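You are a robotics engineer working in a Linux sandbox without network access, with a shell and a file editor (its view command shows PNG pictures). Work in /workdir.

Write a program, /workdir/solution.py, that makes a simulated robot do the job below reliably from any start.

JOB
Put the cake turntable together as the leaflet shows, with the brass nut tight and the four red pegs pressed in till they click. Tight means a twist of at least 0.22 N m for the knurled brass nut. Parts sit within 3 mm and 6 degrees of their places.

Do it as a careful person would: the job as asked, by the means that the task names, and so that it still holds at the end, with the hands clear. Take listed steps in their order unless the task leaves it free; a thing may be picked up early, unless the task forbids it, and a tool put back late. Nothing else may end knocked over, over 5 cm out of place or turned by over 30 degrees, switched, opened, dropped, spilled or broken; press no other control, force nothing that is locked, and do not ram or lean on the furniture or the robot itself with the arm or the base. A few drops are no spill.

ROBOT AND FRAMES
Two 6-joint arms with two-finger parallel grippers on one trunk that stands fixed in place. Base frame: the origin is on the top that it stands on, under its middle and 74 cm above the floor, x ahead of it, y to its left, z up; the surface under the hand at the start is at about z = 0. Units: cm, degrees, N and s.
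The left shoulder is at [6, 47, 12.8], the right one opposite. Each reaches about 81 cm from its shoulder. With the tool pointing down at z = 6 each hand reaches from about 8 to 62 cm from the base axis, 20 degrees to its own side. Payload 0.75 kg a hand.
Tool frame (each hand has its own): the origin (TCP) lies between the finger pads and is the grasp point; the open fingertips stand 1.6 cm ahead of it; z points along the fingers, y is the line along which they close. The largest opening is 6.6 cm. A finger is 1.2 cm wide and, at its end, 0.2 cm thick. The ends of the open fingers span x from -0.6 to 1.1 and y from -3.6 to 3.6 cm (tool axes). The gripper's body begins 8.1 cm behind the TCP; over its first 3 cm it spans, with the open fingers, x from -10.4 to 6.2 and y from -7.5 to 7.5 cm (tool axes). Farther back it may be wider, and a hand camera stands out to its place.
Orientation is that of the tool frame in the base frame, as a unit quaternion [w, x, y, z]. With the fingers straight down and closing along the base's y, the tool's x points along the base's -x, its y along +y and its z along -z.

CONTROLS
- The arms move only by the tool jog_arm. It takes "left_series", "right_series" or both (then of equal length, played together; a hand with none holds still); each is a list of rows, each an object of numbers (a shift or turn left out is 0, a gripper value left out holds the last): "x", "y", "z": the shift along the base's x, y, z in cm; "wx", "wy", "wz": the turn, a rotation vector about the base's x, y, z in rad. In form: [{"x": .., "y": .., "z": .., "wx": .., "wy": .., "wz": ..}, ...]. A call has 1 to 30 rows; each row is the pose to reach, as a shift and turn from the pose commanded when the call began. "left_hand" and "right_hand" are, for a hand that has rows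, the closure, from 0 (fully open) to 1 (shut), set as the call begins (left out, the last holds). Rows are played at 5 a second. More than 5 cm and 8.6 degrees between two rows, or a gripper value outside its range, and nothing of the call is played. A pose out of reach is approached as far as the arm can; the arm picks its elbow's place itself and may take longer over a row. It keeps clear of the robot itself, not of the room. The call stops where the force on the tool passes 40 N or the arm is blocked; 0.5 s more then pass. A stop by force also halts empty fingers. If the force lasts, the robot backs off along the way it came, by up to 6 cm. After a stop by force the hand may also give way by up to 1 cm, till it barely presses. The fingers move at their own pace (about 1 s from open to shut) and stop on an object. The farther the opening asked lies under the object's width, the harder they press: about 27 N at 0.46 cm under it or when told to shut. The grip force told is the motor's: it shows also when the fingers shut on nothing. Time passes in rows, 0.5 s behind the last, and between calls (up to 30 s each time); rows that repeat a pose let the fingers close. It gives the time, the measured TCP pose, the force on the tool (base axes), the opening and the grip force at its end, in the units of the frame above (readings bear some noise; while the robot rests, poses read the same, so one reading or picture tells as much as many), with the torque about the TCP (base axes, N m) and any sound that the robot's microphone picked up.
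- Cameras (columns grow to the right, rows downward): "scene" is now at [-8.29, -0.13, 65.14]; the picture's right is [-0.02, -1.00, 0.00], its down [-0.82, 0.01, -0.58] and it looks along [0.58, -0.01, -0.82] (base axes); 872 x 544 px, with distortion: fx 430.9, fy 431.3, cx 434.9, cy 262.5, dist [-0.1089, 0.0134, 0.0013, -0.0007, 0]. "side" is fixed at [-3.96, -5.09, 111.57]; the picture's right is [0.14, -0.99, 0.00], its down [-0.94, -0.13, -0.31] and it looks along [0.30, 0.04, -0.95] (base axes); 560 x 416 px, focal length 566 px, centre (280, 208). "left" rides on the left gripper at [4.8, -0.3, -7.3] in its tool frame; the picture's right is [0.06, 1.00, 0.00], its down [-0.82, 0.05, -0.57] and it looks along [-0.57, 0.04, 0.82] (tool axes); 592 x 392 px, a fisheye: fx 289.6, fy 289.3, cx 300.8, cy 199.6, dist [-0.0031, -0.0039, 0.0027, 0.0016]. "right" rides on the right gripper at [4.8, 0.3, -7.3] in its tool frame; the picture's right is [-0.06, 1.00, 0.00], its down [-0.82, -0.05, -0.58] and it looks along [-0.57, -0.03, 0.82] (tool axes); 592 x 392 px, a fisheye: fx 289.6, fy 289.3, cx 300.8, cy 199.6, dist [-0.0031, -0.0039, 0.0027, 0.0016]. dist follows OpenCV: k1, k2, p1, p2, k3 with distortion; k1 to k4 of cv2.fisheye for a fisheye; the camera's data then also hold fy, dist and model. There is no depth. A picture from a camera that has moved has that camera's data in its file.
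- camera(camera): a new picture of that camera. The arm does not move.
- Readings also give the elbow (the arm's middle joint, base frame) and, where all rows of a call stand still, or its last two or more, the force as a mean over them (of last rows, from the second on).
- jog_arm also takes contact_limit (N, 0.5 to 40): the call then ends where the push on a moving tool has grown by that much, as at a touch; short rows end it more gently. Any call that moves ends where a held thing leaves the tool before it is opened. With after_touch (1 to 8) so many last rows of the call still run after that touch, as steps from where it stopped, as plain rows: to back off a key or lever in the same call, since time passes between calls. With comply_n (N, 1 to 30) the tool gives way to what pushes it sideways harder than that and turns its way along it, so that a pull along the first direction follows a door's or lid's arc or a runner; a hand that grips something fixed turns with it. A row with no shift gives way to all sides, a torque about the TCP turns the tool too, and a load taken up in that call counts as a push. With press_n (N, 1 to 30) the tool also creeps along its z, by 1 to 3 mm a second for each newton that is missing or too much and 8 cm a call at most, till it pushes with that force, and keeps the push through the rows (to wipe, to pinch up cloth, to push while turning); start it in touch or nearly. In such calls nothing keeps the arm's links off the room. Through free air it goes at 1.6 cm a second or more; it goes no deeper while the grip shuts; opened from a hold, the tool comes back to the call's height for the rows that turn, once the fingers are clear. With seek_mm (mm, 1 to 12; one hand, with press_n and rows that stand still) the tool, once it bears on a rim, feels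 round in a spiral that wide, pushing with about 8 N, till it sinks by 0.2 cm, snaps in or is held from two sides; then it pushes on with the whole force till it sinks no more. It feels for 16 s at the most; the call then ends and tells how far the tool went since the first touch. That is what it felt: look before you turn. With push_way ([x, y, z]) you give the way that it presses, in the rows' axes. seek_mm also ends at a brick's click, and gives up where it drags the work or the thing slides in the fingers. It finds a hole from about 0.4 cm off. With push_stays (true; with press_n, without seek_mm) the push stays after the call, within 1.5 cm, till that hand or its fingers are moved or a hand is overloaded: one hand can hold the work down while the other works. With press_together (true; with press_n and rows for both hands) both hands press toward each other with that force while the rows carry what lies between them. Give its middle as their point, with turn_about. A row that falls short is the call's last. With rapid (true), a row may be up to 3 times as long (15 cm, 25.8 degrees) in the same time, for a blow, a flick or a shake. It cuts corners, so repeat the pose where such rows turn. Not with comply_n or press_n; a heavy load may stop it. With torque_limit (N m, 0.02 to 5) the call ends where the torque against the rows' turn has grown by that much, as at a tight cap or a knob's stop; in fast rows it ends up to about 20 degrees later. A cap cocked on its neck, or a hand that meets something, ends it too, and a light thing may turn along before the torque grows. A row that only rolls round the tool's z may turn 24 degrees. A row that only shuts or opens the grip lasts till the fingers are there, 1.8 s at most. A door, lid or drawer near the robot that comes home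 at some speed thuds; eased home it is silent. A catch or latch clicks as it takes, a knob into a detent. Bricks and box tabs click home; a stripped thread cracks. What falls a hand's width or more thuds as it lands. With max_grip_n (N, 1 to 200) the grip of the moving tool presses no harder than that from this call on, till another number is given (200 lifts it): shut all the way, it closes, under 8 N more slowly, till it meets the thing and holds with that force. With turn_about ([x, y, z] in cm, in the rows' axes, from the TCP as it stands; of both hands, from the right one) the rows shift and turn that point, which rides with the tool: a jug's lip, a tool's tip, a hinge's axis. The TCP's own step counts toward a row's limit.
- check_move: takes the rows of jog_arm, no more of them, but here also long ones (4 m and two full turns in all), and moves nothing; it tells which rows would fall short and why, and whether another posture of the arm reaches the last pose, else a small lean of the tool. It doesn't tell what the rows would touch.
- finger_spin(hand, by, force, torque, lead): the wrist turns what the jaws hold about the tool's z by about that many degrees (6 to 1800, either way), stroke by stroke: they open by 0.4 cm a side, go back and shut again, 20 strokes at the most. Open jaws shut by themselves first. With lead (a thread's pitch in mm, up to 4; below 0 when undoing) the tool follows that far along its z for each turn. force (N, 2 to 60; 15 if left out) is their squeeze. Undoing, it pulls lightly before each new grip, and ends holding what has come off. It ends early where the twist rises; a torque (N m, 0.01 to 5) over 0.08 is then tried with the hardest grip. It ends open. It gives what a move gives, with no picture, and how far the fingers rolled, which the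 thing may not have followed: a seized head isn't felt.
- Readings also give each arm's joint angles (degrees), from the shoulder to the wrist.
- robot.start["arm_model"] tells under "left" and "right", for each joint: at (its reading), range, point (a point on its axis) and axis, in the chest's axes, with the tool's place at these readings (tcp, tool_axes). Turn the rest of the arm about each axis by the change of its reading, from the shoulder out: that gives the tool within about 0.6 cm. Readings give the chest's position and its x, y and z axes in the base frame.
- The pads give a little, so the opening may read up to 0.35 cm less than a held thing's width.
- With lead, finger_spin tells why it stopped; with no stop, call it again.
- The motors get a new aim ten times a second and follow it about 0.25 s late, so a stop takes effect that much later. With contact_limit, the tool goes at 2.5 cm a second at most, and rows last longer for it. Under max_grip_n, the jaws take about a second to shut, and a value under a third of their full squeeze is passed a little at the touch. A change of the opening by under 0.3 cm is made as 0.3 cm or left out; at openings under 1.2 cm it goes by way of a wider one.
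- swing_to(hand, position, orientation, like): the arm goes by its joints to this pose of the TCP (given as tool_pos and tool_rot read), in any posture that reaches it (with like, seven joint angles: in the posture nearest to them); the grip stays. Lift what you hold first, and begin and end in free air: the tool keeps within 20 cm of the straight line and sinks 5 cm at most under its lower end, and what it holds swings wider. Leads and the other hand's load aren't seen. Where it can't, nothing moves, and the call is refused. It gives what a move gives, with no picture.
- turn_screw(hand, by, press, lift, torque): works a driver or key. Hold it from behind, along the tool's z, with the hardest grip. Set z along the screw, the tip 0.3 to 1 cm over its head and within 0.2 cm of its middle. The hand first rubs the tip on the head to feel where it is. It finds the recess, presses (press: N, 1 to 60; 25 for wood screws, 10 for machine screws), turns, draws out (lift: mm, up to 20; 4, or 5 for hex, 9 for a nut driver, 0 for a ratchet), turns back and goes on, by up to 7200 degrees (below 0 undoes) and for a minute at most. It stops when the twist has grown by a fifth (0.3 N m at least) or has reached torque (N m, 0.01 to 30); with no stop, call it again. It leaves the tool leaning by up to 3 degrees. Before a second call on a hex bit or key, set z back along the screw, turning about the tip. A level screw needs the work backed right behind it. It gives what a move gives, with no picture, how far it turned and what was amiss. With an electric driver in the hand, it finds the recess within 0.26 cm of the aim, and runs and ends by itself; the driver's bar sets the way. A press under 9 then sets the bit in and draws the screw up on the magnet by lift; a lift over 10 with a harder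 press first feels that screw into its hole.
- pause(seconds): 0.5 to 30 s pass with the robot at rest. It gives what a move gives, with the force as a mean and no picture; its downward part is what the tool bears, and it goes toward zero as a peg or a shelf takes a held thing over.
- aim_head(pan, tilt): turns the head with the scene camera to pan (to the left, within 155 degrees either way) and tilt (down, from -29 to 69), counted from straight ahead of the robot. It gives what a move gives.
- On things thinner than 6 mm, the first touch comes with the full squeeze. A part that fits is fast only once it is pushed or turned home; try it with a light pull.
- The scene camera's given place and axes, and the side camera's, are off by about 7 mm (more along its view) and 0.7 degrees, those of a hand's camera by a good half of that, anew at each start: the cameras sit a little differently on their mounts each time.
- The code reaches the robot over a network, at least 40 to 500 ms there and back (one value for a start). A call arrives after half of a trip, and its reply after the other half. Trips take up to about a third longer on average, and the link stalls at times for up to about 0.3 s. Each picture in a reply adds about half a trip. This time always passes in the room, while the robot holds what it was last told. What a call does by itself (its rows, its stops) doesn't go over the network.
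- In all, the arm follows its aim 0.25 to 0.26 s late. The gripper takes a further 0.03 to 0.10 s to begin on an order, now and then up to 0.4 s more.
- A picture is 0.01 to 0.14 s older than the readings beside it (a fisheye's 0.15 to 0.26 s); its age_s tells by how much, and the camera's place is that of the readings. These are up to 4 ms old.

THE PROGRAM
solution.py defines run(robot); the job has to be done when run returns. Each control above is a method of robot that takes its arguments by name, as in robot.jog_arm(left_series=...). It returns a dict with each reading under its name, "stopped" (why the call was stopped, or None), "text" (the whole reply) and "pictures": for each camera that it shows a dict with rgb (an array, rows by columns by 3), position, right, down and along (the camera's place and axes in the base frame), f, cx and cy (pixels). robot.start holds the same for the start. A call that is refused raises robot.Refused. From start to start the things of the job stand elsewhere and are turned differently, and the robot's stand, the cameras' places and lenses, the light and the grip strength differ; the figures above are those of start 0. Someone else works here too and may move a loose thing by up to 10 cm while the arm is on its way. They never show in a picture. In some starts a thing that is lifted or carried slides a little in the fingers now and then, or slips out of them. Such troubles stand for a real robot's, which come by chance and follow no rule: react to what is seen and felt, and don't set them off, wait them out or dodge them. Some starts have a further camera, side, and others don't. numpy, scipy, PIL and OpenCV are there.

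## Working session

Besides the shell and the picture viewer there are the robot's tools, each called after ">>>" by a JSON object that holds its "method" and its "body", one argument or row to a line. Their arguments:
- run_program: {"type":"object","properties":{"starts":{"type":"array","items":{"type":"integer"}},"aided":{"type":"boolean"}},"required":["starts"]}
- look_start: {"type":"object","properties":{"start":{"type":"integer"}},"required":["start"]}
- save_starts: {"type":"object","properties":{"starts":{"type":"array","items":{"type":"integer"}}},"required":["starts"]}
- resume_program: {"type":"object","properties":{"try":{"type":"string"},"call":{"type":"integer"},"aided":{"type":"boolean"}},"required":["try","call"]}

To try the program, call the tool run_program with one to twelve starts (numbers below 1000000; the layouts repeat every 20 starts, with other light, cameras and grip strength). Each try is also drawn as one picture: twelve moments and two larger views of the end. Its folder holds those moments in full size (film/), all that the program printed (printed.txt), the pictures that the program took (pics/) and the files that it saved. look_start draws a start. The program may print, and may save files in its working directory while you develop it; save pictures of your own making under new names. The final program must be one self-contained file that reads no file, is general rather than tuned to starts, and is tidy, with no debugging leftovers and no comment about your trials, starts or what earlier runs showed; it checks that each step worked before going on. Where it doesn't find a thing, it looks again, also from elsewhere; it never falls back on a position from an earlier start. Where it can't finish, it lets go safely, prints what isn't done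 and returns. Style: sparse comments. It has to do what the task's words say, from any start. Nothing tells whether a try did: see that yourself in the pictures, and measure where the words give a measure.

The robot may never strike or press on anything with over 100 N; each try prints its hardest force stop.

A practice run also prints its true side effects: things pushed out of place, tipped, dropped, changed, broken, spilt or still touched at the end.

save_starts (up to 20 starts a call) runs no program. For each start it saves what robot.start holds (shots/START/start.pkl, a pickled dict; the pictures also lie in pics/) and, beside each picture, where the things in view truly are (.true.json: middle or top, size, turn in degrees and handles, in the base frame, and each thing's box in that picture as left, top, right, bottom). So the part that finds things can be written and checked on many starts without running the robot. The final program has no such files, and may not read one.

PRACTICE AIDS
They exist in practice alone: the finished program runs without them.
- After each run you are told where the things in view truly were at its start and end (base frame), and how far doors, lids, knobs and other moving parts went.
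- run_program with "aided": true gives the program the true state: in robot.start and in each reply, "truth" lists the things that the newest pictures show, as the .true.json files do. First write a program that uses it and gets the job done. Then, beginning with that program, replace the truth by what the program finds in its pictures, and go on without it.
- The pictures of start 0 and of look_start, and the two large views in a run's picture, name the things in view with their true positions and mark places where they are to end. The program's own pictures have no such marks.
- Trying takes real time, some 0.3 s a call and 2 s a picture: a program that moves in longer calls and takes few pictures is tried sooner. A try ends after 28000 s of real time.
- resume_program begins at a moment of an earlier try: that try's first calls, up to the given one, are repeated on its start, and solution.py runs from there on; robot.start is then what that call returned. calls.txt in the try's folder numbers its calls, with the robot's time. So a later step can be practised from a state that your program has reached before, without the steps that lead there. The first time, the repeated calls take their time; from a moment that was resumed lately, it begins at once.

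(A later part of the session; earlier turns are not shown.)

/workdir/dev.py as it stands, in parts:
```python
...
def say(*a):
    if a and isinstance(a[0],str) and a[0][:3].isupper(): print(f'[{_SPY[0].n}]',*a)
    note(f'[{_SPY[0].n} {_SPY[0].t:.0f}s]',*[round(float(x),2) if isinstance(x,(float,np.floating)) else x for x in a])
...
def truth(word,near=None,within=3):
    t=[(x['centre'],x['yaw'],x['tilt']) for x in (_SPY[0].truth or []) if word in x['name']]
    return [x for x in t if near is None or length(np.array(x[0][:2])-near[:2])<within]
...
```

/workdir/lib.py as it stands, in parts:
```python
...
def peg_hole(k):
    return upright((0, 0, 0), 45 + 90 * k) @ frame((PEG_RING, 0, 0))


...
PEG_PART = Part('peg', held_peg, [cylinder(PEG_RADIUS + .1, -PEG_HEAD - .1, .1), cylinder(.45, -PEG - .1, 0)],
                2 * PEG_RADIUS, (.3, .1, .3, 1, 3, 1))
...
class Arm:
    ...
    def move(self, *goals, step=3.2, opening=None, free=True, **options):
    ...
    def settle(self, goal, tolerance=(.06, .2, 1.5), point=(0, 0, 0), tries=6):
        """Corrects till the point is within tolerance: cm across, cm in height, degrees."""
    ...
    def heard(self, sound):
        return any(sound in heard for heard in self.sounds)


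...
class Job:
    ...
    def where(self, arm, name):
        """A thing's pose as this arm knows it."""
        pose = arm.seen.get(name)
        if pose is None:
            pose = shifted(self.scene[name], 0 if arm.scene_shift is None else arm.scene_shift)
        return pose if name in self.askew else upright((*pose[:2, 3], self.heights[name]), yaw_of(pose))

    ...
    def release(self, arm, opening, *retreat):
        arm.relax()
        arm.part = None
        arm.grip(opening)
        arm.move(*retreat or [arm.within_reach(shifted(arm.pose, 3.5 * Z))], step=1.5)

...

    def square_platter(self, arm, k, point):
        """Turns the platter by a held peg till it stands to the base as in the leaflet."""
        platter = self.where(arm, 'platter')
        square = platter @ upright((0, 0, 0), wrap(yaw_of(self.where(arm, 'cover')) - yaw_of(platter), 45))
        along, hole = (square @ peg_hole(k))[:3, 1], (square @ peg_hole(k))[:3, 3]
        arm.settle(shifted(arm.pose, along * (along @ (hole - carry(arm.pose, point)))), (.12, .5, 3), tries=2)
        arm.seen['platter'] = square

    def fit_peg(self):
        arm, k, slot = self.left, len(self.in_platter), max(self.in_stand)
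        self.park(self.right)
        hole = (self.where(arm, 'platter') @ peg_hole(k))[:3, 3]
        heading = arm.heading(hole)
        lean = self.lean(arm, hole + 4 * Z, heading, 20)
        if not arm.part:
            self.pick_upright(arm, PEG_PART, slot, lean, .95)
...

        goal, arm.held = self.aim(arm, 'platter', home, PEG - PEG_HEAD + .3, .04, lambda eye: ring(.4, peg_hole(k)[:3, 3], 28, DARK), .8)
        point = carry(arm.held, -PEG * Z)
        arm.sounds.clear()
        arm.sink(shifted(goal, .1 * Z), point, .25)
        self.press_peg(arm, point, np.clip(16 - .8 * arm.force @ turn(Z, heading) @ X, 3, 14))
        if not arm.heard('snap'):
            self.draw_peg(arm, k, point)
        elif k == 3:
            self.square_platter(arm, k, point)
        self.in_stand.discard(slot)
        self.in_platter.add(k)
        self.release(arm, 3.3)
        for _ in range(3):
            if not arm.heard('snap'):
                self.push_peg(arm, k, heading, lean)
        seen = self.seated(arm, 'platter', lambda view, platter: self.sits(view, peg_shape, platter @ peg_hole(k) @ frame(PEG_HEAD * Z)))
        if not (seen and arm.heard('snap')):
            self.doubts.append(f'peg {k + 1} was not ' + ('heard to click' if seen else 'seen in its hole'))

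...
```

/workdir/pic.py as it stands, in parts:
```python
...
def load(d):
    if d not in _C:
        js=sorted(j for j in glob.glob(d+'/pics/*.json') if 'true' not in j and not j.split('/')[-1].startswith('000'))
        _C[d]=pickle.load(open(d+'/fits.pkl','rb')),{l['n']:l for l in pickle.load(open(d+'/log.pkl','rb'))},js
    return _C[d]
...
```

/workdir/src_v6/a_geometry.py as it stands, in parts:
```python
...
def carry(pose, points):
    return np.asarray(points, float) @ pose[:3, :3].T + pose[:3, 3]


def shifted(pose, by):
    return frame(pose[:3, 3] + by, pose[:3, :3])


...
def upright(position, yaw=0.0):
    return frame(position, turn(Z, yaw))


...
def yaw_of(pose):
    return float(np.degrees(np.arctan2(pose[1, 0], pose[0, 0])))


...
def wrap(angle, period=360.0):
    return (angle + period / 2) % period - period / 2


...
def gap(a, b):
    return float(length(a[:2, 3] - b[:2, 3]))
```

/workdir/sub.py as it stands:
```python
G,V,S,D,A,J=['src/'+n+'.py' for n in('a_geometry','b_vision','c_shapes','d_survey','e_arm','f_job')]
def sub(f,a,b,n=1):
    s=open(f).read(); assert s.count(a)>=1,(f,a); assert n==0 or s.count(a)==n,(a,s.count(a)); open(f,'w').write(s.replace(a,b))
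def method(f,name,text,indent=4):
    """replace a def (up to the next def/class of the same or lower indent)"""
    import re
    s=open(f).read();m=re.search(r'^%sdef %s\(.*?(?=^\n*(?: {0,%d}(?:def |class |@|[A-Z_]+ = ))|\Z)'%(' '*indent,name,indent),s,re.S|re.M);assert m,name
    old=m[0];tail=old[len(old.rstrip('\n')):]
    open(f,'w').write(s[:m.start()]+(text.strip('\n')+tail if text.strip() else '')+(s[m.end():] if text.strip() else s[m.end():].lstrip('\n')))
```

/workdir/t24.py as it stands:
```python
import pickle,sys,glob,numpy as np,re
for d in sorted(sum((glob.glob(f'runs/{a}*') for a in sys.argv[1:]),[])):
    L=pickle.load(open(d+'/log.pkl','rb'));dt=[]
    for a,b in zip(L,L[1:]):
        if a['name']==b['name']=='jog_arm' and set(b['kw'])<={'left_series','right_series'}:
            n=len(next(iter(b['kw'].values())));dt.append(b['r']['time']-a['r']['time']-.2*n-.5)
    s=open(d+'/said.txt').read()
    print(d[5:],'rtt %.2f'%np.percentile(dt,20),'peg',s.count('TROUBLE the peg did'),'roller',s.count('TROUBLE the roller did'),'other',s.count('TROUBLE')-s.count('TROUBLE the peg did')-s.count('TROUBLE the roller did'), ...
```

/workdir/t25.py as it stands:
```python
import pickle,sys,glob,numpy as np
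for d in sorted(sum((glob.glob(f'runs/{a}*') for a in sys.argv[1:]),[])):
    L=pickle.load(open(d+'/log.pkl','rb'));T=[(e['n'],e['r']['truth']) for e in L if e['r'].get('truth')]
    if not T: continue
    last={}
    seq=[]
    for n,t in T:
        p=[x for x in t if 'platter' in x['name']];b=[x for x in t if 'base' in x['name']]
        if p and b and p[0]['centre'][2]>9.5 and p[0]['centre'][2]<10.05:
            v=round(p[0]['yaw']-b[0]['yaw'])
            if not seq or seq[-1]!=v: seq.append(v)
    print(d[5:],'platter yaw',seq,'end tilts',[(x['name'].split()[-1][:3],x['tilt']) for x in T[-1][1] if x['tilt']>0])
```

>>> {"method": "run_program", "body": {
  "starts": [172,181,182,183,184,185,186,187,188,189,190,191],
  "aided": true
}}

```text
start 172: the program ran to its end; ended at 756 s after 582 calls; force stops 0; side effects: none; picture: runs/042_start172/film.png
truly, at the start (base frame, cm): turntable base middle [40.7, 2.4, 5.7], turned -91.0 degrees; roller middle [23.3, -4.2, 3.5], turned -1.0 degrees; roller middle [23.2, -8.9, 3.5], turned -1.0 degrees; roller middle [23.1, -13.6, 3.5], turned -1.0 degrees; roller middle [23.0, -18.3, 3.5], turned -1.0 degrees; roller middle [22.9, -23.0, 3.5], turned -1.0 degrees; roller middle [22.8, -27.7, 3.5], turned -1.0 degrees; roller middle [22.7, -32.4, 3.5], turned -1.0 degrees; roller middle [22.6, -37.1, 3.5], turned -1.0 degrees; roller cover middle [40.2, -27.6, 2.1], turned -81.0 degrees; steel spindle middle [23.0, 17.6, 3.7], turned -91.0 degrees; turntable platter middle [40.5, 32.4, 2.7], turned -91.0 degrees; knurled brass nut middle [24.0, 8.3, 2.0], turned -91.0 degrees; stop peg middle [23.4, 36.0, 3.4], turned -91.0 degrees; stop peg middle [23.3, 31.4, 3.4], turned -91.0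 degrees; stop peg middle [23.2, 26.8, 3.4], turned -91.0 degrees
truly, at the end (base frame, cm): turntable base middle [39.4, 4.8, 5.7], turned -83.0 degrees; roller middle [44.0, 10.5, 7.1], turned 52.0 degrees; roller middle [38.5, 12.1, 7.1], turned 97.0 degrees; roller middle [46.6, 5.6, 7.1], turned 7.0 degrees; roller middle [33.7, 9.3, 7.1], turned -38.0 degrees; roller middle [34.8, -1.0, 7.1], turned 52.0 degrees; roller middle [45.1, 0.2, 7.1], turned -38.0 degrees; roller middle [40.2, -2.6, 7.1], turned -83.0 degrees; roller middle [32.1, 3.9, 7.1], turned 7.0 degrees; roller cover middle [39.4, 4.7, 8.1], turned -39.0 degrees; steel spindle middle [39.4, 4.8, 9.3], turned -96.0 degrees; turntable platter middle [39.3, 4.7, 9.9], turned -88.0 degrees; knurled brass nut middle [39.4, 4.8, 9.4], turned -120.0 degrees; stop peg middle [43.7, 9.6, 11.6], turned -92.0 degrees; stop peg middle [34.4, 9.2, 11.6], turned -103.0 degrees; stop peg middle [34.8, -0.1, 11.7], turned -110.0 degrees
[555] TROUBLE the peg did not go in
The turntable is assembled.

start 181: the program ran to its end; ended at 853 s after 585 calls; force stops 0; side effects: none; picture: runs/042_start181/film.png
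truly, at the start (base frame, cm): turntable base middle [40.3, 2.6, 5.7], turned -90.0 degrees; roller middle [23.1, -4.4, 3.5], turned 0.0 degrees; roller middle [23.1, -9.1, 3.5], turned 0.0 degrees; roller middle [23.1, -13.8, 3.5], turned 0.0 degrees; roller middle [23.1, -18.5, 3.5], turned 0.0 degrees; roller middle [23.0, -23.2, 3.5], turned 0.0 degrees; roller middle [23.0, -27.9, 3.5], turned 0.0 degrees; roller middle [23.0, -32.6, 3.5], turned 0.0 degrees; roller middle [23.0, -37.3, 3.5], turned 0.0 degrees; roller cover middle [40.4, -27.4, 2.1], turned -80.0 degrees; steel spindle middle [22.4, 17.4, 3.7], turned -90.0 degrees; turntable platter middle [39.6, 32.6, 2.7], turned -90.0 degrees; knurled brass nut middle [23.5, 8.1, 2.0], turned -90.0 degrees; stop peg middle [22.4, 35.8, 3.4], turned -90.0 degrees; stop peg middle [22.4, 31.2, 3.4], turned -90.0 degrees; stop peg middle [22.4, 26.6, 3.4], turned -90.0 degrees
truly, at the end (base frame, cm): turntable base middle [38.7, 5.1, 5.7], turned -82.0 degrees; roller middle [43.2, 11.0, 7.1], turned 53.0 degrees; roller middle [37.8, 12.3, 7.1], turned 97.0 degrees; roller middle [45.9, 6.1, 7.1], turned 8.0 degrees; roller middle [33.0, 9.6, 7.1], turned -38.0 degrees; roller middle [34.3, -0.7, 7.1], turned 53.0 degrees; roller middle [44.6, 0.6, 7.1], turned -37.0 degrees; roller middle [39.7, -2.2, 7.1], turned -82.0 degrees; roller middle [31.5, 4.2, 7.1], turned 8.0 degrees; roller cover middle [38.7, 5.2, 8.1], turned -38.0 degrees; steel spindle middle [38.8, 5.1, 9.3], turned -97.0 degrees; turntable platter middle [38.9, 5.1, 9.9], turned -80.0 degrees; knurled brass nut middle [38.7, 5.1, 9.4], turned -116.0 degrees; stop peg middle [42.6, 10.5, 11.6], turned -88.0 degrees; stop peg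 middle [33.4, 8.9, 11.6], turned -98.0 degrees; stop peg middle [35.1, -0.3, 11.6], turned -101.0 degrees
The turntable is assembled.

start 182: the program ran to its end; ended at 976 s after 582 calls; force stops 0; side effects: none; picture: runs/042_start182/film.png
truly, at the start (base frame, cm): turntable base middle [40.5, 2.7, 5.7], turned -89.0 degrees; roller middle [23.4, -4.6, 3.5], turned 1.0 degrees; roller middle [23.4, -9.3, 3.5], turned 1.0 degrees; roller middle [23.5, -14.0, 3.5], turned 1.0 degrees; roller middle [23.6, -18.7, 3.5], turned 1.0 degrees; roller middle [23.6, -23.4, 3.5], turned 1.0 degrees; roller middle [23.7, -28.1, 3.5], turned 1.0 degrees; roller middle [23.7, -32.8, 3.5], turned 1.0 degrees; roller middle [23.8, -37.5, 3.5], turned 1.0 degrees; roller cover middle [41.1, -27.3, 2.1], turned -79.0 degrees; steel spindle middle [22.3, 17.3, 3.7], turned -89.0 degrees; turntable platter middle [39.3, 32.7, 2.7], turned -89.0 degrees; knurled brass nut middle [23.6, 8.0, 2.0], turned -89.0 degrees; stop peg middle [22.0, 35.7, 3.4], turned -89.0 degrees; stop peg middle [22.1, 31.1, 3.4], turned -89.0 degrees; stop peg middle [22.2, 26.5, 3.4], turned -89.0 degrees
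truly, at the end (base frame, cm): turntable base middle [38.4, 5.2, 5.7], turned -86.0 degrees; roller middle [43.2, 10.6, 7.1], turned 49.0 degrees; roller middle [38.0, 12.4, 7.1], turned 94.0 degrees; roller middle [45.7, 5.6, 7.1], turned 3.0 degrees; roller middle [33.0, 9.9, 7.1], turned -41.0 degrees; roller middle [33.5, -0.4, 7.1], turned 49.0 degrees; roller middle [43.9, 0.4, 7.1], turned -41.0 degrees; roller middle [38.9, -2.2, 7.1], turned -86.0 degrees; roller middle [31.2, 4.7, 7.1], turned 4.0 degrees; roller cover middle [38.4, 5.1, 8.1], turned -41.0 degrees; steel spindle middle [38.4, 5.2, 9.3], turned -83.0 degrees; turntable platter middle [38.5, 5.2, 9.9], turned -85.0 degrees; knurled brass nut middle [38.4, 5.2, 9.4], turned -121.0 degrees; stop peg middle [42.7, 10.2, 11.6], turned -83.0 degrees; stop peg middle [33.4, 9.4, 11.6], turned -91.0 degrees; stop peg middle [34.3, 0.1, 11.6], turned -96.0 degrees
The turntable is assembled.

start 183: the program ran to its end; ended at 859 s after 579 calls; force stops 0; side effects: none; picture: runs/042_start183/film.png
truly, at the start (base frame, cm): turntable base middle [37.2, 3.0, 5.7], turned -90.0 degrees; roller middle [20.0, -4.0, 3.5], turned 0.0 degrees; roller middle [20.0, -8.7, 3.5], turned 0.0 degrees; roller middle [20.0, -13.4, 3.5], turned 0.0 degrees; roller middle [20.0, -18.1, 3.5], turned 0.0 degrees; roller middle [20.0, -22.8, 3.5], turned 0.0 degrees; roller middle [20.0, -27.5, 3.5], turned 0.0 degrees; roller middle [20.0, -32.2, 3.5], turned 0.0 degrees; roller middle [20.0, -36.9, 3.5], turned 0.0 degrees; roller cover middle [37.4, -27.0, 2.1], turned -80.0 degrees; steel spindle middle [19.2, 17.8, 3.7], turned -90.0 degrees; turntable platter middle [36.4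, 33.0, 2.7], turned -90.0 degrees; knurled brass nut middle [20.4, 8.5, 2.0], turned -90.0 degrees; stop peg middle [19.2, 36.2, 3.4], turned -90.0 degrees; stop peg middle [19.2, 31.6, 3.4], turned -90.0 degrees; stop peg middle [19.2, 27.0, 3.4], turned -90.0 degrees
truly, at the end (base frame, cm): turntable base middle [37.2, 3.1, 5.7], turned -90.0 degrees; roller middle [42.3, 8.2, 7.1], turned 45.0 degrees; roller middle [37.2, 10.4, 7.1], turned 90.0 degrees; roller middle [44.4, 3.0, 7.1], turned 0.0 degrees; roller middle [32.0, 8.2, 7.1], turned -45.0 degrees; roller middle [32.0, -2.1, 7.1], turned 45.0 degrees; roller middle [42.4, -2.2, 7.1], turned -45.0 degrees; roller middle [37.1, -4.3, 7.1], turned -90.0 degrees; roller middle [29.9, 3.1, 7.1], turned 0.0 degrees; roller cover middle [37.1, 3.0, 8.1], turned -44.0 degrees; steel spindle middle [37.1, 3.1, 9.3], turned -89.0 degrees; turntable platter middle [37.1, 3.2, 9.9], turned -88.0 degrees; knurled brass nut middle [37.2, 3.1, 9.4], turned -88.0 degrees; stop peg middle [41.7, 8.0, 11.6], turned -104.0 degrees; stop peg middle [32.3, 7.7, 11.6], turned -89.0 degrees; stop peg middle [32.6, -1.6, 11.6], turned -93.0 degrees
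The turntable is assembled.

start 184: the program ran to its end; ended at 847 s after 581 calls; force stops 0; side effects: none; picture: runs/042_start184/film.png
truly, at the start (base frame, cm): turntable base middle [41.7, 2.1, 5.7], turned -91.0 degrees; roller middle [24.4, -4.7, 3.5], turned -1.0 degrees; roller middle [24.3, -9.4, 3.5], turned -1.0 degrees; roller middle [24.3, -14.1, 3.5], turned -1.0 degrees; roller middle [24.2, -18.8, 3.5], turned -1.0 degrees; roller middle [24.2, -23.5, 3.5], turned -1.0 degrees; roller middle [24.1, -28.2, 3.5], turned -1.0 degrees; roller middle [24.1, -32.9, 3.5], turned -1.0 degrees; roller middle [24.0, -37.6, 3.5], turned -1.0 degrees; roller cover middle [41.5, -27.9, 2.1], turned -81.0 degrees; steel spindle middle [23.9, 17.1, 3.7], turned -91.0 degrees; turntable platter middle [41.2, 32.1, 2.7], turned -91.0 degrees; knurled brass nut middle [24.9, 7.8, 2.0], turned -91.0 degrees; stop peg middle [24.1, 35.5, 3.4], turned -91.0 degrees; stop peg middle [24.0, 30.9, 3.4], turned -91.0 degrees; stop peg middle [24.0, 26.3, 3.4], turned -91.0 degrees
truly, at the end (base frame, cm): turntable base middle [39.5, 5.4, 5.7], turned -82.0 degrees; roller middle [43.9, 11.3, 7.1], turned 54.0 degrees; roller middle [38.4, 12.7, 7.1], turned 98.0 degrees; roller middle [46.7, 6.5, 7.1], turned 8.0 degrees; roller middle [35.1, -0.4, 7.1], turned 53.0 degrees; roller middle [33.6, 9.7, 7.1], turned -37.0 degrees; roller middle [45.3, 1.1, 7.1], turned -37.0 degrees; roller middle [40.5, -1.9, 7.1], turned -81.0 degrees; roller middle [32.2, 4.3, 7.1], turned 8.0 degrees; roller cover middle [39.5, 5.5, 8.1], turned -35.0 degrees; steel spindle middle [39.5, 5.4, 9.3], turned -104.0 degrees; turntable platter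 middle [39.5, 5.3, 9.9], turned -81.0 degrees; knurled brass nut middle [39.5, 5.4, 9.4], turned -118.0 degrees; stop peg middle [43.3, 10.7, 11.6], turned -88.0 degrees; stop peg middle [34.1, 9.2, 11.6], turned -102.0 degrees; stop peg middle [35.6, 0.0, 11.6], turned -106.0 degrees
The turntable is assembled.

start 185: the program ran to its end; ended at 851 s after 566 calls; force stops 0; side effects: none; picture: runs/042_start185/film.png
truly, at the start (base frame, cm): turntable base middle [42.2, 3.0, 5.7], turned -90.0 degrees; roller middle [25.0, -4.0, 3.5], turned 0.0 degrees; roller middle [25.0, -8.7, 3.5], turned 0.0 degrees; roller middle [25.0, -13.4, 3.5], turned 0.0 degrees; roller middle [25.0, -18.1, 3.5], turned 0.0 degrees; roller middle [25.0, -22.8, 3.5], turned 0.0 degrees; roller middle [25.0, -27.5, 3.5], turned 0.0 degrees; roller middle [25.0, -32.2, 3.5], turned 0.0 degrees; roller middle [25.0, -36.9, 3.5], turned 0.0 degrees; roller cover middle [42.4, -27.0, 2.1], turned -80.0 degrees; steel spindle middle [24.2, 17.8, 3.7], turned -90.0 degrees; turntable platter middle [41.4, 33.0, 2.7], turned -90.0 degrees; knurled brass nut middle [25.4, 8.5, 2.0], turned -90.0 degrees; stop peg middle [24.2, 36.2, 3.4], turned -90.0 degrees; stop peg middle [24.2, 31.6, 3.4], turned -90.0 degrees; stop peg middle [24.2, 27.0, 3.4], turned -90.0 degrees
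truly, at the end (base frame, cm): turntable base middle [40.4, 5.8, 5.7], turned -80.0 degrees; roller middle [44.7, 11.8, 7.1], turned 55.0 degrees; roller middle [39.2, 13.0, 7.1], turned 100.0 degrees; roller middle [47.6, 7.0, 7.1], turned 10.0 degrees; roller middle [36.3, -0.1, 7.1], turned 55.0 degrees; roller middle [34.5, 9.9, 7.1], turned -35.0 degrees; roller middle [46.5, 1.5, 7.1], turned -35.0 degrees; roller middle [41.7, -1.5, 7.1], turned -80.0 degrees; roller middle [33.2, 4.5, 7.1], turned 10.0 degrees; roller cover middle [40.5, 5.8, 8.1], turned -34.0 degrees; steel spindle middle [40.4, 5.8, 9.3], turned -94.0 degrees; turntable platter middle [40.5, 5.7, 9.9], turned -76.0 degrees; knurled brass nut middle [40.4, 5.8, 9.4], turned -119.0 degrees; stop peg middle [43.9, 11.4, 11.6], turned -84.0 degrees; stop peg middle [34.8, 9.1, 11.6], turned -95.0 degrees; stop peg middle [37.1, 0.1, 11.6], turned -99.0 degrees
The turntable is assembled.

start 186: the program ran to its end; ended at 885 s after 609 calls; force stops 0; side effects: none; picture: runs/042_start186/film.png
truly, at the start (base frame, cm): turntable base middle [37.2, 3.0, 5.7], turned -90.0 degrees; roller middle [20.0, -4.0, 3.5], turned 0.0 degrees; roller middle [20.0, -8.7, 3.5], turned 0.0 degrees; roller middle [20.0, -13.4, 3.5], turned 0.0 degrees; roller middle [20.0, -18.1, 3.5], turned 0.0 degrees; roller middle [20.0, -22.8, 3.5], turned 0.0 degrees; roller middle [20.0, -27.5, 3.5], turned 0.0 degrees; roller middle [20.0, -32.2, 3.5], turned 0.0 degrees; roller middle [20.0, -36.9, 3.5], turned 0.0 degrees; roller cover middle [37.4, -27.0, 2.1], turned -80.0 degrees; steel spindle middle [19.2, 17.8, 3.7], turned -90.0 degrees; turntable platter middle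 [36.4, 33.0, 2.7], turned -90.0 degrees; knurled brass nut middle [20.4, 8.5, 2.0], turned -90.0 degrees; stop peg middle [19.2, 36.2, 3.4], turned -90.0 degrees; stop peg middle [19.2, 31.6, 3.4], turned -90.0 degrees; stop peg middle [19.2, 27.0, 3.4], turned -90.0 degrees
truly, at the end (base frame, cm): turntable base middle [37.0, 3.2, 5.7], turned -91.0 degrees; roller middle [42.2, 8.4, 7.1], turned 44.0 degrees; roller middle [37.1, 10.6, 7.1], turned 89.0 degrees; roller middle [44.2, 3.2, 7.1], turned -1.0 degrees; roller middle [31.9, 8.4, 7.1], turned -46.0 degrees; roller middle [31.8, -1.9, 7.1], turned 44.0 degrees; roller middle [42.1, -2.0, 7.1], turned -46.0 degrees; roller middle [36.9, -4.1, 7.1], turned -91.0 degrees; roller middle [29.7, 3.3, 7.1], turned -1.0 degrees; roller cover middle [37.0, 3.3, 8.1], turned -46.0 degrees; steel spindle middle [37.0, 3.2, 9.3], turned -90.0 degrees; turntable platter middle [37.0, 3.3, 9.9], turned -96.0 degrees; knurled brass nut middle [37.0, 3.2, 9.4], turned -83.0 degrees; stop peg middle [42.1, 7.5, 11.6], turned -86.0 degrees; stop peg middle [32.9, 8.5, 11.7], turned -95.0 degrees; stop peg middle [31.8, -0.8, 11.6], turned -95.0 degrees
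[583] TROUBLE the peg did not go in
The turntable is assembled.

start 187: the program ran to its end; ended at 977 s after 672 calls; force stops 0; side effects: none; picture: runs/042_start187/film.png
truly, at the start (base frame, cm): turntable base middle [42.2, 3.0, 5.7], turned -90.0 degrees; roller middle [25.0, -4.0, 3.5], turned 0.0 degrees; roller middle [25.0, -8.7, 3.5], turned 0.0 degrees; roller middle [25.0, -13.4, 3.5], turned 0.0 degrees; roller middle [25.0, -18.1, 3.5], turned 0.0 degrees; roller middle [25.0, -22.8, 3.5], turned 0.0 degrees; roller middle [25.0, -27.5, 3.5], turned 0.0 degrees; roller middle [25.0, -32.2, 3.5], turned 0.0 degrees; roller middle [25.0, -36.9, 3.5], turned 0.0 degrees; roller cover middle [42.4, -27.0, 2.1], turned -80.0 degrees; steel spindle middle [24.2, 17.8, 3.7], turned -90.0 degrees; turntable platter middle [41.4, 33.0, 2.7], turned -90.0 degrees; knurled brass nut middle [25.4, 8.5, 2.0], turned -90.0 degrees; stop peg middle [24.2, 36.2, 3.4], turned -90.0 degrees; stop peg middle [24.2, 31.6, 3.4], turned -90.0 degrees; stop peg middle [24.2, 27.0, 3.4], turned -90.0 degrees
truly, at the end (base frame, cm): turntable base middle [39.7, 6.3, 5.7], turned -78.0 degrees; roller middle [43.7, 12.4, 7.1], turned 57.0 degrees; roller middle [46.8, 7.8, 7.1], turned 12.0 degrees; roller middle [38.2, 13.5, 7.1], turned 102.0 degrees; roller middle [35.8, 0.2, 7.1], turned 57.0 degrees; roller middle [45.9, 2.3, 7.1], turned -33.0 degrees; roller middle [33.7, 10.3, 7.1], turned -33.0 degrees; roller middle [41.3, -0.9, 7.1], turned -78.0 degrees; roller middle [32.7, 4.8, 7.1], turned 12.0 degrees; roller cover middle [39.8, 6.3, 8.1], turned -33.0 degrees; steel spindle middle [39.7, 6.4, 9.3], turned -98.0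 degrees; turntable platter middle [39.7, 6.3, 9.9], turned -75.0 degrees; knurled brass nut middle [39.7, 6.3, 9.4], turned -124.0 degrees; stop peg middle [43.0, 12.0, 11.7], turned -85.0 degrees; stop peg middle [34.0, 9.6, 11.6], turned -99.0 degrees; stop peg middle [36.4, 0.6, 11.6], turned -102.0 degrees
The turntable is assembled.

start 188: the program ran to its end; ended at 746 s after 559 calls; force stops 0; side effects: none; picture: runs/042_start188/film.png
truly, at the start (base frame, cm): turntable base middle [38.8, 7.2, 5.7], turned -86.0 degrees; roller middle [22.7, -5.0, 3.5], turned -1.0 degrees; roller middle [22.6, -9.7, 3.5], turned -1.0 degrees; roller middle [22.5, -14.4, 3.5], turned -1.0 degrees; roller middle [22.4, -19.1, 3.5], turned -1.0 degrees; roller middle [22.2, -23.8, 3.5], turned -1.0 degrees; roller middle [22.1, -28.5, 3.5], turned -1.0 degrees; roller middle [22.0, -33.2, 3.5], turned -1.0 degrees; roller middle [21.9, -37.9, 3.5], turned -1.0 degrees; roller cover middle [39.5, -28.4, 2.1], turned -81.0 degrees; steel spindle middle [22.4, 16.8, 3.7], turned -91.0 degrees; turntable platter middle [40.0, 31.6, 2.7], turned -91.0 degrees; knurled brass nut middle [23.4, 7.5, 2.0], turned -91.0 degrees; stop peg middle [22.9, 35.2, 3.4], turned -91.0 degrees; stop peg middle [22.8, 30.6, 3.4], turned -91.0 degrees; stop peg middle [22.7, 26.0, 3.4], turned -91.0 degrees
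truly, at the end (base frame, cm): turntable base middle [38.8, 7.2, 5.7], turned -86.0 degrees; roller middle [43.6, 12.7, 7.1], turned 49.0 degrees; roller middle [38.3, 14.5, 7.1], turned 94.0 degrees; roller middle [46.0, 7.7, 7.1], turned 3.0 degrees; roller middle [33.3, 12.1, 7.1], turned -41.0 degrees; roller middle [33.9, 1.7, 7.1], turned 49.0 degrees; roller middle [44.3, 2.4, 7.1], turned -42.0 degrees; roller middle [39.3, -0.1, 7.1], turned -86.0 degrees; roller middle [31.5, 6.7, 7.1], turned 3.0 degrees; roller cover middle [38.9, 7.2, 8.1], turned -40.0 degrees; steel spindle middle [38.8, 7.2, 9.3], turned -91.0 degrees; turntable platter middle [38.7, 7.3, 9.9], turned -84.0 degrees; knurled brass nut middle [38.8, 7.2, 9.4], turned -130.0 degrees; stop peg middle [42.8, 12.4, 11.6], turned -84.0 degrees; stop peg middle [33.5, 11.4, 11.6], turned -93.0 degrees; stop peg middle [34.5, 2.1, 11.6], turned -99.0 degrees
The turntable is assembled.

start 189: the program ran to its end; ended at 874 s after 668 calls; force stops 0; side effects: none; picture: runs/042_start189/film.png
truly, at the start (base frame, cm): turntable base middle [41.8, -2.9, 5.7], turned -90.0 degrees; roller middle [24.6, -9.8, 3.5], turned 0.0 degrees; roller middle [24.6, -14.5, 3.5], turned 0.0 degrees; roller middle [24.5, -19.2, 3.5], turned 0.0 degrees; roller middle [24.5, -23.9, 3.5], turned 0.0 degrees; roller middle [24.5, -28.6, 3.5], turned 0.0 degrees; roller middle [24.4, -33.3, 3.5], turned 0.0 degrees; roller middle [24.4, -38.0, 3.5], turned 0.0 degrees; roller middle [24.4, -42.7, 3.5], turned 0.0 degrees; roller cover middle [41.8, -32.9, 2.1], turned -80.0 degrees; steel spindle middle [23.9, 12.1, 3.7], turned -90.0 degrees; turntable platter middle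 [41.2, 27.1, 2.7], turned -90.0 degrees; knurled brass nut middle [25.1, 2.7, 2.0], turned -90.0 degrees; stop peg middle [24.1, 30.5, 3.4], turned -90.0 degrees; stop peg middle [24.0, 25.9, 3.4], turned -90.0 degrees; stop peg middle [24.0, 21.3, 3.4], turned -90.0 degrees
truly, at the end (base frame, cm): turntable base middle [37.9, 3.5, 5.7], turned -90.0 degrees; roller middle [43.1, 8.8, 7.1], turned 45.0 degrees; roller middle [37.9, 10.9, 7.1], turned 90.0 degrees; roller middle [45.1, 3.6, 7.1], turned 1.0 degrees; roller middle [32.7, 8.6, 7.1], turned -45.0 degrees; roller middle [32.8, -1.6, 7.1], turned 45.0 degrees; roller middle [43.1, -1.6, 7.1], turned -44.0 degrees; roller middle [37.9, -3.8, 7.1], turned -89.0 degrees; roller middle [30.5, 3.5, 7.1], turned 0.0 degrees; roller cover middle [37.9, 3.5, 8.1], turned -45.0 degrees; steel spindle middle [37.9, 3.6, 9.3], turned -75.0 degrees; turntable platter middle [38.0, 3.7, 9.9], turned -95.0 degrees; knurled brass nut middle [37.9, 3.5, 9.4], turned -146.0 degrees; stop peg middle [43.0, 7.9, 11.6], turned -87.0 degrees; stop peg middle [33.7, 8.8, 11.7], turned -97.0 degrees; stop peg middle [32.9, -0.6, 11.6], turned -95.0 degrees
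The turntable is assembled.

start 190: the program ran to its end; ended at 900 s after 575 calls; force stops 0; side effects: none; picture: runs/042_start190/film.png
truly, at the start (base frame, cm): turntable base middle [42.2, 3.0, 5.7], turned -90.0 degrees; roller middle [25.0, -4.0, 3.5], turned 0.0 degrees; roller middle [25.0, -8.7, 3.5], turned 0.0 degrees; roller middle [25.0, -13.4, 3.5], turned 0.0 degrees; roller middle [25.0, -18.1, 3.5], turned 0.0 degrees; roller middle [25.0, -22.8, 3.5], turned 0.0 degrees; roller middle [25.0, -27.5, 3.5], turned 0.0 degrees; roller middle [25.0, -32.2, 3.5], turned 0.0 degrees; roller middle [25.0, -36.9, 3.5], turned 0.0 degrees; roller cover middle [42.4, -27.0, 2.1], turned -80.0 degrees; steel spindle middle [24.2, 17.8, 3.7], turned -90.0 degrees; turntable platter middle [41.4, 33.0, 2.7], turned -90.0 degrees; knurled brass nut middle [25.4, 8.5, 2.0], turned -90.0 degrees; stop peg middle [24.2, 36.2, 3.4], turned -90.0 degrees; stop peg middle [24.2, 31.6, 3.4], turned -90.0 degrees; stop peg middle [24.2, 27.0, 3.4], turned -90.0 degrees
truly, at the end (base frame, cm): turntable base middle [39.7, 6.4, 5.7], turned -81.0 degrees; roller middle [44.0, 12.3, 7.1], turned 54.0 degrees; roller middle [38.6, 13.6, 7.1], turned 99.0 degrees; roller middle [46.9, 7.5, 7.1], turned 9.0 degrees; roller middle [35.4, 0.5, 7.1], turned 54.0 degrees; roller middle [33.9, 10.6, 7.1], turned -36.0 degrees; roller middle [45.6, 2.1, 7.1], turned -36.0 degrees; roller middle [40.9, -0.9, 7.1], turned -81.0 degrees; roller middle [32.5, 5.2, 7.1], turned 9.0 degrees; roller cover middle [39.8, 6.4, 8.1], turned -36.0 degrees; steel spindle middle [39.8, 6.4, 9.3], turned -97.0 degrees; turntable platter middle [39.8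, 6.3, 9.9], turned -79.0 degrees; knurled brass nut middle [39.7, 6.4, 9.4], turned -117.0 degrees; stop peg middle [43.6, 11.8, 11.6], turned -80.0 degrees; stop peg middle [34.4, 10.0, 11.6], turned -95.0 degrees; stop peg middle [36.1, 0.9, 11.6], turned -100.0 degrees
[497] TROUBLE the peg did not go in
The turntable is assembled.

start 191: the program ran to its end; ended at 809 s after 553 calls; force stops 0; side effects: none; picture: runs/042_start191/film.png
truly, at the start (base frame, cm): turntable base middle [42.4, 0.3, 5.7], turned -90.0 degrees; roller middle [25.0, -4.0, 3.5], turned 0.0 degrees; roller middle [25.0, -8.7, 3.5], turned 0.0 degrees; roller middle [25.0, -13.4, 3.5], turned 0.0 degrees; roller middle [25.0, -18.1, 3.5], turned 0.0 degrees; roller middle [25.0, -22.8, 3.5], turned 0.0 degrees; roller middle [25.0, -27.5, 3.5], turned 0.0 degrees; roller middle [25.0, -32.2, 3.5], turned 0.0 degrees; roller middle [25.0, -36.9, 3.5], turned 0.0 degrees; roller cover middle [42.4, -27.0, 2.1], turned -80.0 degrees; steel spindle middle [24.2, 17.8, 3.7], turned -90.0 degrees; turntable platter middle [41.4, 33.0, 2.7], turned -90.0 degrees; knurled brass nut middle [25.4, 8.5, 2.0], turned -90.0 degrees; stop peg middle [24.2, 36.2, 3.4], turned -90.0 degrees; stop peg middle [24.2, 31.6, 3.4], turned -90.0 degrees; stop peg middle [24.2, 27.0, 3.4], turned -90.0 degrees
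truly, at the end (base frame, cm): turntable base middle [39.0, 4.4, 5.7], turned -85.0 degrees; roller middle [43.6, 10.0, 7.1], turned 50.0 degrees; roller middle [38.4, 11.8, 7.1], turned 95.0 degrees; roller middle [46.2, 5.1, 7.1], turned 5.0 degrees; roller middle [33.5, 9.1, 7.1], turned -40.0 degrees; roller middle [34.3, -1.1, 7.1], turned 50.0 degrees; roller middle [44.7, -0.2, 7.1], turned -40.0 degrees; roller middle [39.7, -2.9, 7.1], turned -85.0 degrees; roller middle [31.8, 3.9, 7.1], turned 5.0 degrees; roller cover middle [39.0, 4.5, 8.1], turned -42.0 degrees; steel spindle middle [39.0, 4.5, 9.3], turned -99.0 degrees; turntable platter middle [38.9, 4.5, 9.9], turned -85.0 degrees; knurled brass nut middle [39.0, 4.4, 9.4], turned -136.0 degrees; stop peg middle [43.2, 9.6, 11.6], turned -87.0 degrees; stop peg middle [33.8, 8.8, 11.7], turned -98.0 degrees; stop peg middle [34.7, -0.5, 11.6], turned -101.0 degrees
The turntable is assembled.
```

```bash
cd /workdir; grep -h "square" runs/042_*/said.txt | cut -c1-150; python3 t25.py 042 | cut -c1-130; python3 t24.py 042
```

```text
[572 744s] square -0.81 [([39.4, 4.8, 9.9], -77.0, 0)] [([39.4, 4.8, 5.7], -83.0, 0)]
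[574 746s] squared -0.45 [2.5 0.9 7.6] [([39.3, 4.6, 9.9], -79.0, 0)]
[575 838s] square -0.21 [([38.8, 5.1, 9.9], -80.0, 0)] [([38.7, 5.1, 5.7], -82.0, 0)]
[577 840s] squared -0.11 [-0.4  2.  10.9] [([38.9, 5.0, 9.9], -81.0, 0)]
[574 961s] square 0.02 [([38.5, 5.1, 9.9], -86.0, 0)] [([38.4, 5.2, 5.7], -86.0, 0)]
[574 961s] squared 0.02 [-3.1  3.   4.7] [([38.5, 5.1, 9.9], -86.0, 0)]
[569 845s] square -0.4 [([37.3, 3.1, 9.9], -88.0, 0)] [([37.2, 3.1, 5.7], -90.0, 0)]
[571 847s] squared -0.24 [-1.1  4.   8.9] [([37.2, 3.0, 9.9], -88.0, 0)]
[571 832s] square -0.71 [([39.5, 5.3, 9.9], -76.0, 0)] [([39.5, 5.4, 5.7], -82.0, 0)]
[573 834s] squared -0.28 [-0.6  4.  10.6] [([39.6, 5.2, 9.9], -79.0, 0)]
[556 836s] square -0.41 [([40.4, 5.8, 9.9], -76.0, 0)] [([40.4, 5.8, 5.7], -80.0, 0)]
[558 838s] squared -0.29 [-2.   2.2  8.2] [([40.5, 5.7, 9.9], -77.0, 0)]
[599 871s] square 0.85 [([37.1, 3.3, 9.9], -98.0, 0)] [([37.0, 3.2, 5.7], -91.0, 0)]
[601 873s] squared 0.77 [-2.7 -1.2  7.5] [([37.0, 3.4, 9.9], -98.0, 0)]
[662 962s] square -0.51 [([39.8, 6.3, 9.9], -74.0, 0)] [([39.7, 6.3, 5.7], -78.0, 0)]
[664 964s] squared -0.3 [-0.7  3.   8.8] [([39.8, 6.2, 9.9], -76.0, 0)]
[549 732s] square -0.33 [([38.8, 7.3, 9.9], -84.0, 0)] [([38.8, 7.2, 5.7], -86.0, 0)]
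[551 734s] squared -0.18 [-5.3  5.4  4.7] [([38.7, 7.3, 9.9], -84.0, 0)]
[658 860s] square 0.59 [([37.9, 3.5, 9.9], -96.0, 0)] [([37.9, 3.5, 5.7], -90.0, 0)]
[660 862s] squared 0.43 [-3.6  0.3  8.1] [([38.0, 3.5, 9.9], -95.0, 0)]
[565 885s] square -0.14 [([39.8, 6.3, 9.9], -79.0, 0)] [([39.7, 6.4, 5.7], -81.0, 0)]
[567 888s] squared -0.12 [ 2.9 -3.2  9.4] [([39.8, 6.3, 9.9], -80.0, 0)]
[545 797s] square -0.06 [([39.0, 4.5, 9.9], -86.0, 0)] [([39.0, 4.4, 5.7], -85.0, 0)]
[545 797s] squared -0.06 [-4.1  4.4  5.5] [([39.0, 4.5, 9.9], -86.0, 0)]
042_start172 platter yaw [-1, 0, -1, -2, -3, -1, 0, 1, 2, 4, 5, 4, 2, 4, 5, 6, 5, 6, 5, 4, 3, -4, -5] end tilts [('rol', 29), ('ro
042_start181 platter yaw [1, 0, 3, 2, 3, 4, 5, 4, 3, 4, 5, 4, 2, 3, 2, 3, 2, 1, 2] end tilts [('rol', 1), ('rol', 32), ('rol', 41)
042_start182 platter yaw [-1, 0, -1, -2, -1, 0, -1, -2, -1, 1, 0, -1, 0, 1] end tilts [('rol', 7), ('rol', 1), ('rol', 2), ('rol',
042_start183 platter yaw [1, 2, 1, 0, 1, 2, 3, 2, 0, 1, 2, 1, 2] end tilts [('rol', 4), ('rol', 1), ('rol', 3), ('rol', 2), ('rol'
042_start184 platter yaw [1, 2, 1, 2, 1, 2, 3, 4, 5, 6, 5, 6, 7, 8, 7, 8, 7, 6, 3, 2, 1] end tilts [('rol', 3), ('rol', 8), ('rol'
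042_start185 platter yaw [1, 2, -1, 0, 1, 2, 3, 4, 3, 4, 5, 4, 3, 4, 3, 4, 3, 4, 3, 4] end tilts [('rol', 3), ('rol', 1), ('rol', 
042_start186 platter yaw [0, -1, 0, -4, -5, -6, -7, -6, -7, -5] end tilts [('rol', 7), ('rol', 21), ('rol', 1), ('rol', 39), ('rol
042_start187 platter yaw [-1, 1, 0, 1, 2, 5, 6, 7, 6, 5, 4, 5, 4, 3, 2, 3] end tilts [('rol', 10), ('rol', 30), ('rol', 36), ('rol
042_start188 platter yaw [-1, 1, 0, 2, 3, 2, 3, 2] end tilts [('rol', 1), ('rol', 32), ('rol', 34), ('rol', 25), ('peg', 1), ('peg
042_start189 platter yaw [-1, -2, 0, 1, -3, -4, -5, -4, -5, -6, -5] end tilts [('rol', 20), ('rol', 22), ('rol', 5), ('rol', 28), 
042_start190 platter yaw [-1, -2, -5, -4, -3, -1, 0, 1, 0, -1, 0, 3, 2, 1, 2, 1, 2, 1, 2] end tilts [('rol', 3), ('rol', 4), ('rol
042_start191 platter yaw [0, 2, -1, 0, 1, 0, 1, 0, -1, 0] end tilts [('rol', 22), ('rol', 5), ('rol', 60), ('rol', 1), ('rol', 4),
042_start172 rtt -0.00 peg 1 roller 0 other 0 watched 8
042_start181 rtt 0.20 peg 0 roller 0 other 0 watched 7
042_start182 rtt 0.40 peg 0 roller 0 other 0 watched 10
042_start183 rtt 0.20 peg 0 roller 0 other 0 watched 10
042_start184 rtt 0.10 peg 0 roller 0 other 0 watched 8
042_start185 rtt 0.20 peg 0 roller 0 other 0 watched 9
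042_start186 rtt 0.20 peg 1 roller 0 other 0 watched 9
042_start187 rtt 0.20 peg 0 roller 0 other 0 watched 9
042_start188 rtt 0.10 peg 0 roller 0 other 0 watched 9
042_start189 rtt 0.10 peg 0 roller 0 other 0 watched 9
042_start190 rtt 0.20 peg 1 roller 0 other 0 watched 9
042_start191 rtt 0.10 peg 0 roller 0 other 0 watched 9
```

```bash
cd /workdir && cat > /tmp/e.py <<'EOF'
from sub import *
method(J,'square_platter','''
    def square_platter(self, arm, k, point):
        """Nudges a peg between the loosened fingers till the platter stands to the base as in the leaflet."""
        platter = self.where(arm, 'platter')
        square = platter @ upright((0, 0, 0), wrap(yaw_of(self.where(arm, 'cover')) - yaw_of(platter), 45))
        along, hole = (square @ peg_hole(k))[:3, 1], (square @ peg_hole(k))[:3, 3]
        goal = shifted(arm.pose, along * (along @ (hole - carry(arm.pose, point))) + .15 * Z)
        say('square', along @ (hole - carry(arm.pose, point)), truth('platter'), truth('base'))  #dev
        if gap(goal, arm.pose) > .25:
            self.release(arm, PEG_PART.width + .3, shifted(arm.pose, .15 * Z))
            arm.move(goal, step=.2)
            arm.settle(goal, (.12, .3, 3), tries=2)
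            say('squared', along @ (hole - carry(arm.pose, point)), arm.force, arm.opening, truth('platter'))  #dev
            arm.seen['platter'] = square
''')
sub(J,'''        elif k == 3:
            self.square_platter(arm, k, point)
''','')
sub(J,'''        self.in_platter.add(k)
        self.release(arm, 3.3)
''','''        self.in_platter.add(k)
        if not self.in_stand and arm.heard('snap'):
            self.square_platter(arm, k, point)
        self.release(arm, 3.3)
''')
EOF
PYTHONPATH=. python3 /tmp/e.py; grep -n "PEG_PART =" src/*; grep -n "def gap" -A3 src/a_geometry.py; ls runs/042_start172/*fit_peg.pkl runs/042_start186/*fit_peg.pkl  runs/042_start189/*fit_peg.pkl; python3 build.py dev runs/042_start186/$(ls runs/042_start186 | grep fit_peg.pkl | tail -1)
```

```text
src/c_shapes.py:245:PEG_PART = Part('peg', held_peg, [cylinder(PEG_RADIUS + .1, -PEG_HEAD - .1, .1), cylinder(.45, -PEG - .1, 0)],
95:def gap(a, b):
96-    return float(length(a[:2, 3] - b[:2, 3]))
runs/042_start172/s0419_fit_peg.pkl
runs/042_start172/s0455_fit_peg.pkl
runs/042_start172/s0495_fit_peg.pkl
runs/042_start172/s0527_fit_peg.pkl
runs/042_start172/s0556_fit_peg.pkl
runs/042_start186/s0466_fit_peg.pkl
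runs/042_start186/s0495_fit_peg.pkl
runs/042_start186/s0528_fit_peg.pkl
runs/042_start186/s0556_fit_peg.pkl
runs/042_start186/s0584_fit_peg.pkl
runs/042_start189/s0508_fit_peg.pkl
runs/042_start189/s0537_fit_peg.pkl
runs/042_start189/s0564_fit_peg.pkl
runs/042_start189/s0603_fit_peg.pkl
```

```bash
cd /workdir && sed -n 236,248p src/c_shapes.py; sed -n 580,586p runs/042_start186/calls.txt | cut -c1-120
```

```text
    def __init__(self, name, shape, hulls, width, shift=(.15, .1, .12, 1, 1.5, 1)):
        self.name, self.shape, self.hulls, self.width, self.shift = name, shape, hulls, width, shift


ROLLER_PART = Part('roller', roller_shape, [carry(AXLE_ALONG_X, cylinder(*size)) for size in ((1.75, -.85, .85), (.38, -1.6, 1.6))],
                   1.4, (.4, .15, .3, 2, .1, 2))
NUT_PART = Part('nut', nut_shape, [cylinder(.5, -NUT - .1, .1) + 1.88 * way for way in radials(24)], 2 * NUT_RADIUS, (.4, .15, .3, .5, .8, .5))
SPINDLE_PART = Part('spindle', held_spindle, [cylinder(SPINDLE_RADIUS + .1, -SPINDLE - .1, .1)], 2 * SPINDLE_RADIUS)
PEG_PART = Part('peg', held_peg, [cylinder(PEG_RADIUS + .1, -PEG_HEAD - .1, .1), cylinder(.45, -PEG - .1, 0)],
                2 * PEG_RADIUS, (.3, .1, .3, 1, 3, 1))
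COVER_PART = Part('cover', lambda eye: cover_shape(eye, ANY), [], 2 * HUB_RADIUS)
PLATTER_PART = Part('platter', platter_shape, [], .95)
580 848.0 s jog_arm
581 849.1 s jog_arm
582 850.3 s pause
583 850.5 s camera
584 852.5 s jog_arm
585 853.5 s jog_arm
586 854.6 s pause
```

>>> {"method": "resume_program", "body": {
  "try": "042_start186",
  "call": 584,
  "aided": true
}}

```text
start 186: the program ran to its end; ended at 887 s after 26 calls; force stops 0; side effects: none; picture: runs/043_start186/film.png
truly, at the start (base frame, cm): turntable base middle [37.2, 3.0, 5.7], turned -90.0 degrees; roller middle [20.0, -4.0, 3.5], turned 0.0 degrees; roller middle [20.0, -8.7, 3.5], turned 0.0 degrees; roller middle [20.0, -13.4, 3.5], turned 0.0 degrees; roller middle [20.0, -18.1, 3.5], turned 0.0 degrees; roller middle [20.0, -22.8, 3.5], turned 0.0 degrees; roller middle [20.0, -27.5, 3.5], turned 0.0 degrees; roller middle [20.0, -32.2, 3.5], turned 0.0 degrees; roller middle [20.0, -36.9, 3.5], turned 0.0 degrees; roller cover middle [37.4, -27.0, 2.1], turned -80.0 degrees; steel spindle middle [19.2, 17.8, 3.7], turned -90.0 degrees; turntable platter middle [36.4, 33.0, 2.7], turned -90.0 degrees; knurled brass nut middle [20.4, 8.5, 2.0], turned -90.0 degrees; stop peg middle [19.2, 36.2, 3.4], turned -90.0 degrees; stop peg middle [19.2, 31.6, 3.4], turned -90.0 degrees; stop peg middle [19.2, 27.0, 3.4], turned -90.0 degrees
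truly, at the end (base frame, cm): turntable base middle [37.0, 3.2, 5.7], turned -91.0 degrees; roller middle [42.2, 8.4, 7.1], turned 44.0 degrees; roller middle [37.0, 10.6, 7.1], turned 89.0 degrees; roller middle [44.2, 3.2, 7.1], turned -1.0 degrees; roller middle [31.9, 8.4, 7.1], turned -46.0 degrees; roller middle [31.8, -1.9, 7.1], turned 44.0 degrees; roller middle [42.1, -2.0, 7.1], turned -46.0 degrees; roller middle [36.9, -4.2, 7.1], turned -91.0 degrees; roller middle [29.7, 3.3, 7.1], turned -1.0 degrees; roller cover middle [37.0, 3.3, 8.1], turned -46.0 degrees; steel spindle middle [37.0, 3.2, 9.3], turned -81.0 degrees; turntable platter middle [37.1, 3.2, 9.9], turned -85.0 degrees; knurled brass nut middle [37.0, 3.2, 9.4], turned -83.0 degrees; stop peg middle [41.3, 8.3, 11.6], turned -74.0 degrees; stop peg middle [32.0, 7.5, 11.7], turned -84.0 degrees; stop peg middle [32.9, -1.8, 11.6], turned -84.0 degrees
The turntable is assembled.
```

```bash
cd /workdir && tail -12 runs/043_start186/said.txt | cut -c1-170; cat > t26.py <<'EOF'
import pickle,sys,numpy as np
np.set_printoptions(precision=2,suppress=True,linewidth=200)
L=pickle.load(open(sys.argv[1]+'/log.pkl','rb'))
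for e in L[-int(sys.argv[2]):]:
    r=e['r'];k=e['kw'];p=[x['yaw'] for x in r.get('truth') or [] if 'platter' in x['name']]
    what=e['name']+' '+' '.join(f'{x}:{len(v)}' if isinstance(v,list) else f'{x}={v}' for x,v in k.items())
    print(e['n'],f"{r.get('time',0):.1f}",what[:44].ljust(44),np.array(r.get('left_tool_pos',[])),r.get('left_opening'),np.array(r.get('left_contact_force',[])),p)
EOF
python3 t26.py runs/043_start186 16
```

```text
[591 859s] settled [-0.03  0.   -1.3 ]
[592 861s] sunk [-0.04  0.03 -0.72] [  7.1 -12.1   4.3]
[593 863s] press 12 0.17 [ 3.9 -6.6 10.5]
[594 865s] press 16 0.34 [ 1.8 -3.3 14.6]
   # 595 jog_arm ['heard: snap']
[595 866s] press 20 0.63 [ 0.1 -0.1 20.8]
[596 867s] square 0.8 [([37.1, 3.3, 9.9], -98.0, 0)] [([37.0, 3.2, 5.7], -91.0, 0)]
[602 875s] squared -0.09 [-4.7  2.4  2.3] 2.13 [([37.1, 3.3, 9.9], -89.0, 0)]
[607 880s] marks [-0.02  0.04 -0.   -0.   -0.    5.28] 27 0.96
[607 880s] left platter [36.81  2.12 11.33] rv[ 0.1 -0.   4.5] 160 0.81 [ 0.   0.5 -1.3 -2.4  0.2 -0.5]
[607 880s] sits [ 0.01 -0.   -0.06 -0.   -0.08 -0.  ] 54 0.98
[607 880s] [] [([37.1, 3.2, 9.9], -85.0, 0)] [([37.0, 3.2, 5.7], -91.0, 0)]
595 866.3 jog_arm press_n=20 push_way:3 left_series:5  [40.69 -2.11 13.  ] 1.65 [ 0.1 -0.1 20.8] [-98.0]
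596 867.2 jog_arm left_series:1                        [40.68 -1.95 12.98] 1.65 [-3.2  4.7  7. ] [-98.0]
597 868.2 jog_arm left_series:1                        [40.66 -1.93 12.98] 1.65 [-4.9  5.3  8.4] [-98.0]
598 869.5 jog_arm left_series:2 left_hand=0.6818181818 [40.5  -2.06 12.98] 2.13 [-3.6  3.9  8.2] [-98.0]
599 870.4 jog_arm left_series:1                        [40.49 -2.03 12.98] 2.13 [  7.6 -10.9   9.5] [-98.0]
600 872.7 jog_arm left_series:8                        [40.49 -1.9  13.01] 2.13 [ 1.9 -6.3  5.7] [-97.0]
601 873.8 jog_arm left_series:2                        [41.2  -1.25 12.99] 2.13 [ 1.1 -4.6  4.3] [-89.0]
602 874.9 jog_arm left_series:2                        [41.23 -1.22 13.  ] 2.13 [-4.7  2.4  2.3] [-89.0]
603 875.8 jog_arm left_series:1                        [41.25 -1.21 13.  ] 2.13 [-4.6  3.6  3.1] [-89.0]
604 877.1 jog_arm left_series:2 left_hand=0.5          [41.   -1.39 13.02] 3.29 [-3.2  1.4  6.3] [-86.0]
605 878.9 jog_arm left_series:5                        [42.26 -0.52 15.76] 3.32 [-2.4  4.5 -3.9] [-85.0]
606 880.0 pause seconds=0.5                            [42.27 -0.52 15.8 ] 3.32 [-3.3  3.6 -3.3] [-85.0]
607 0.0 camera camera=left                           [] None [] [-85.0]
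608 881.8 jog_arm left_series:2 left_hand=0.2696969696 [42.38 -0.44 15.85] 4.83 [-2.7  4.5 -3.6] [-85.0]
609 886.6 jog_arm left_series:20                       [28.66 45.92 23.48] 4.83 [ 6.3 -0.4  2.5] [-85.0]
610 0.0 camera camera=scene                          [] None [] [-85.0]
```

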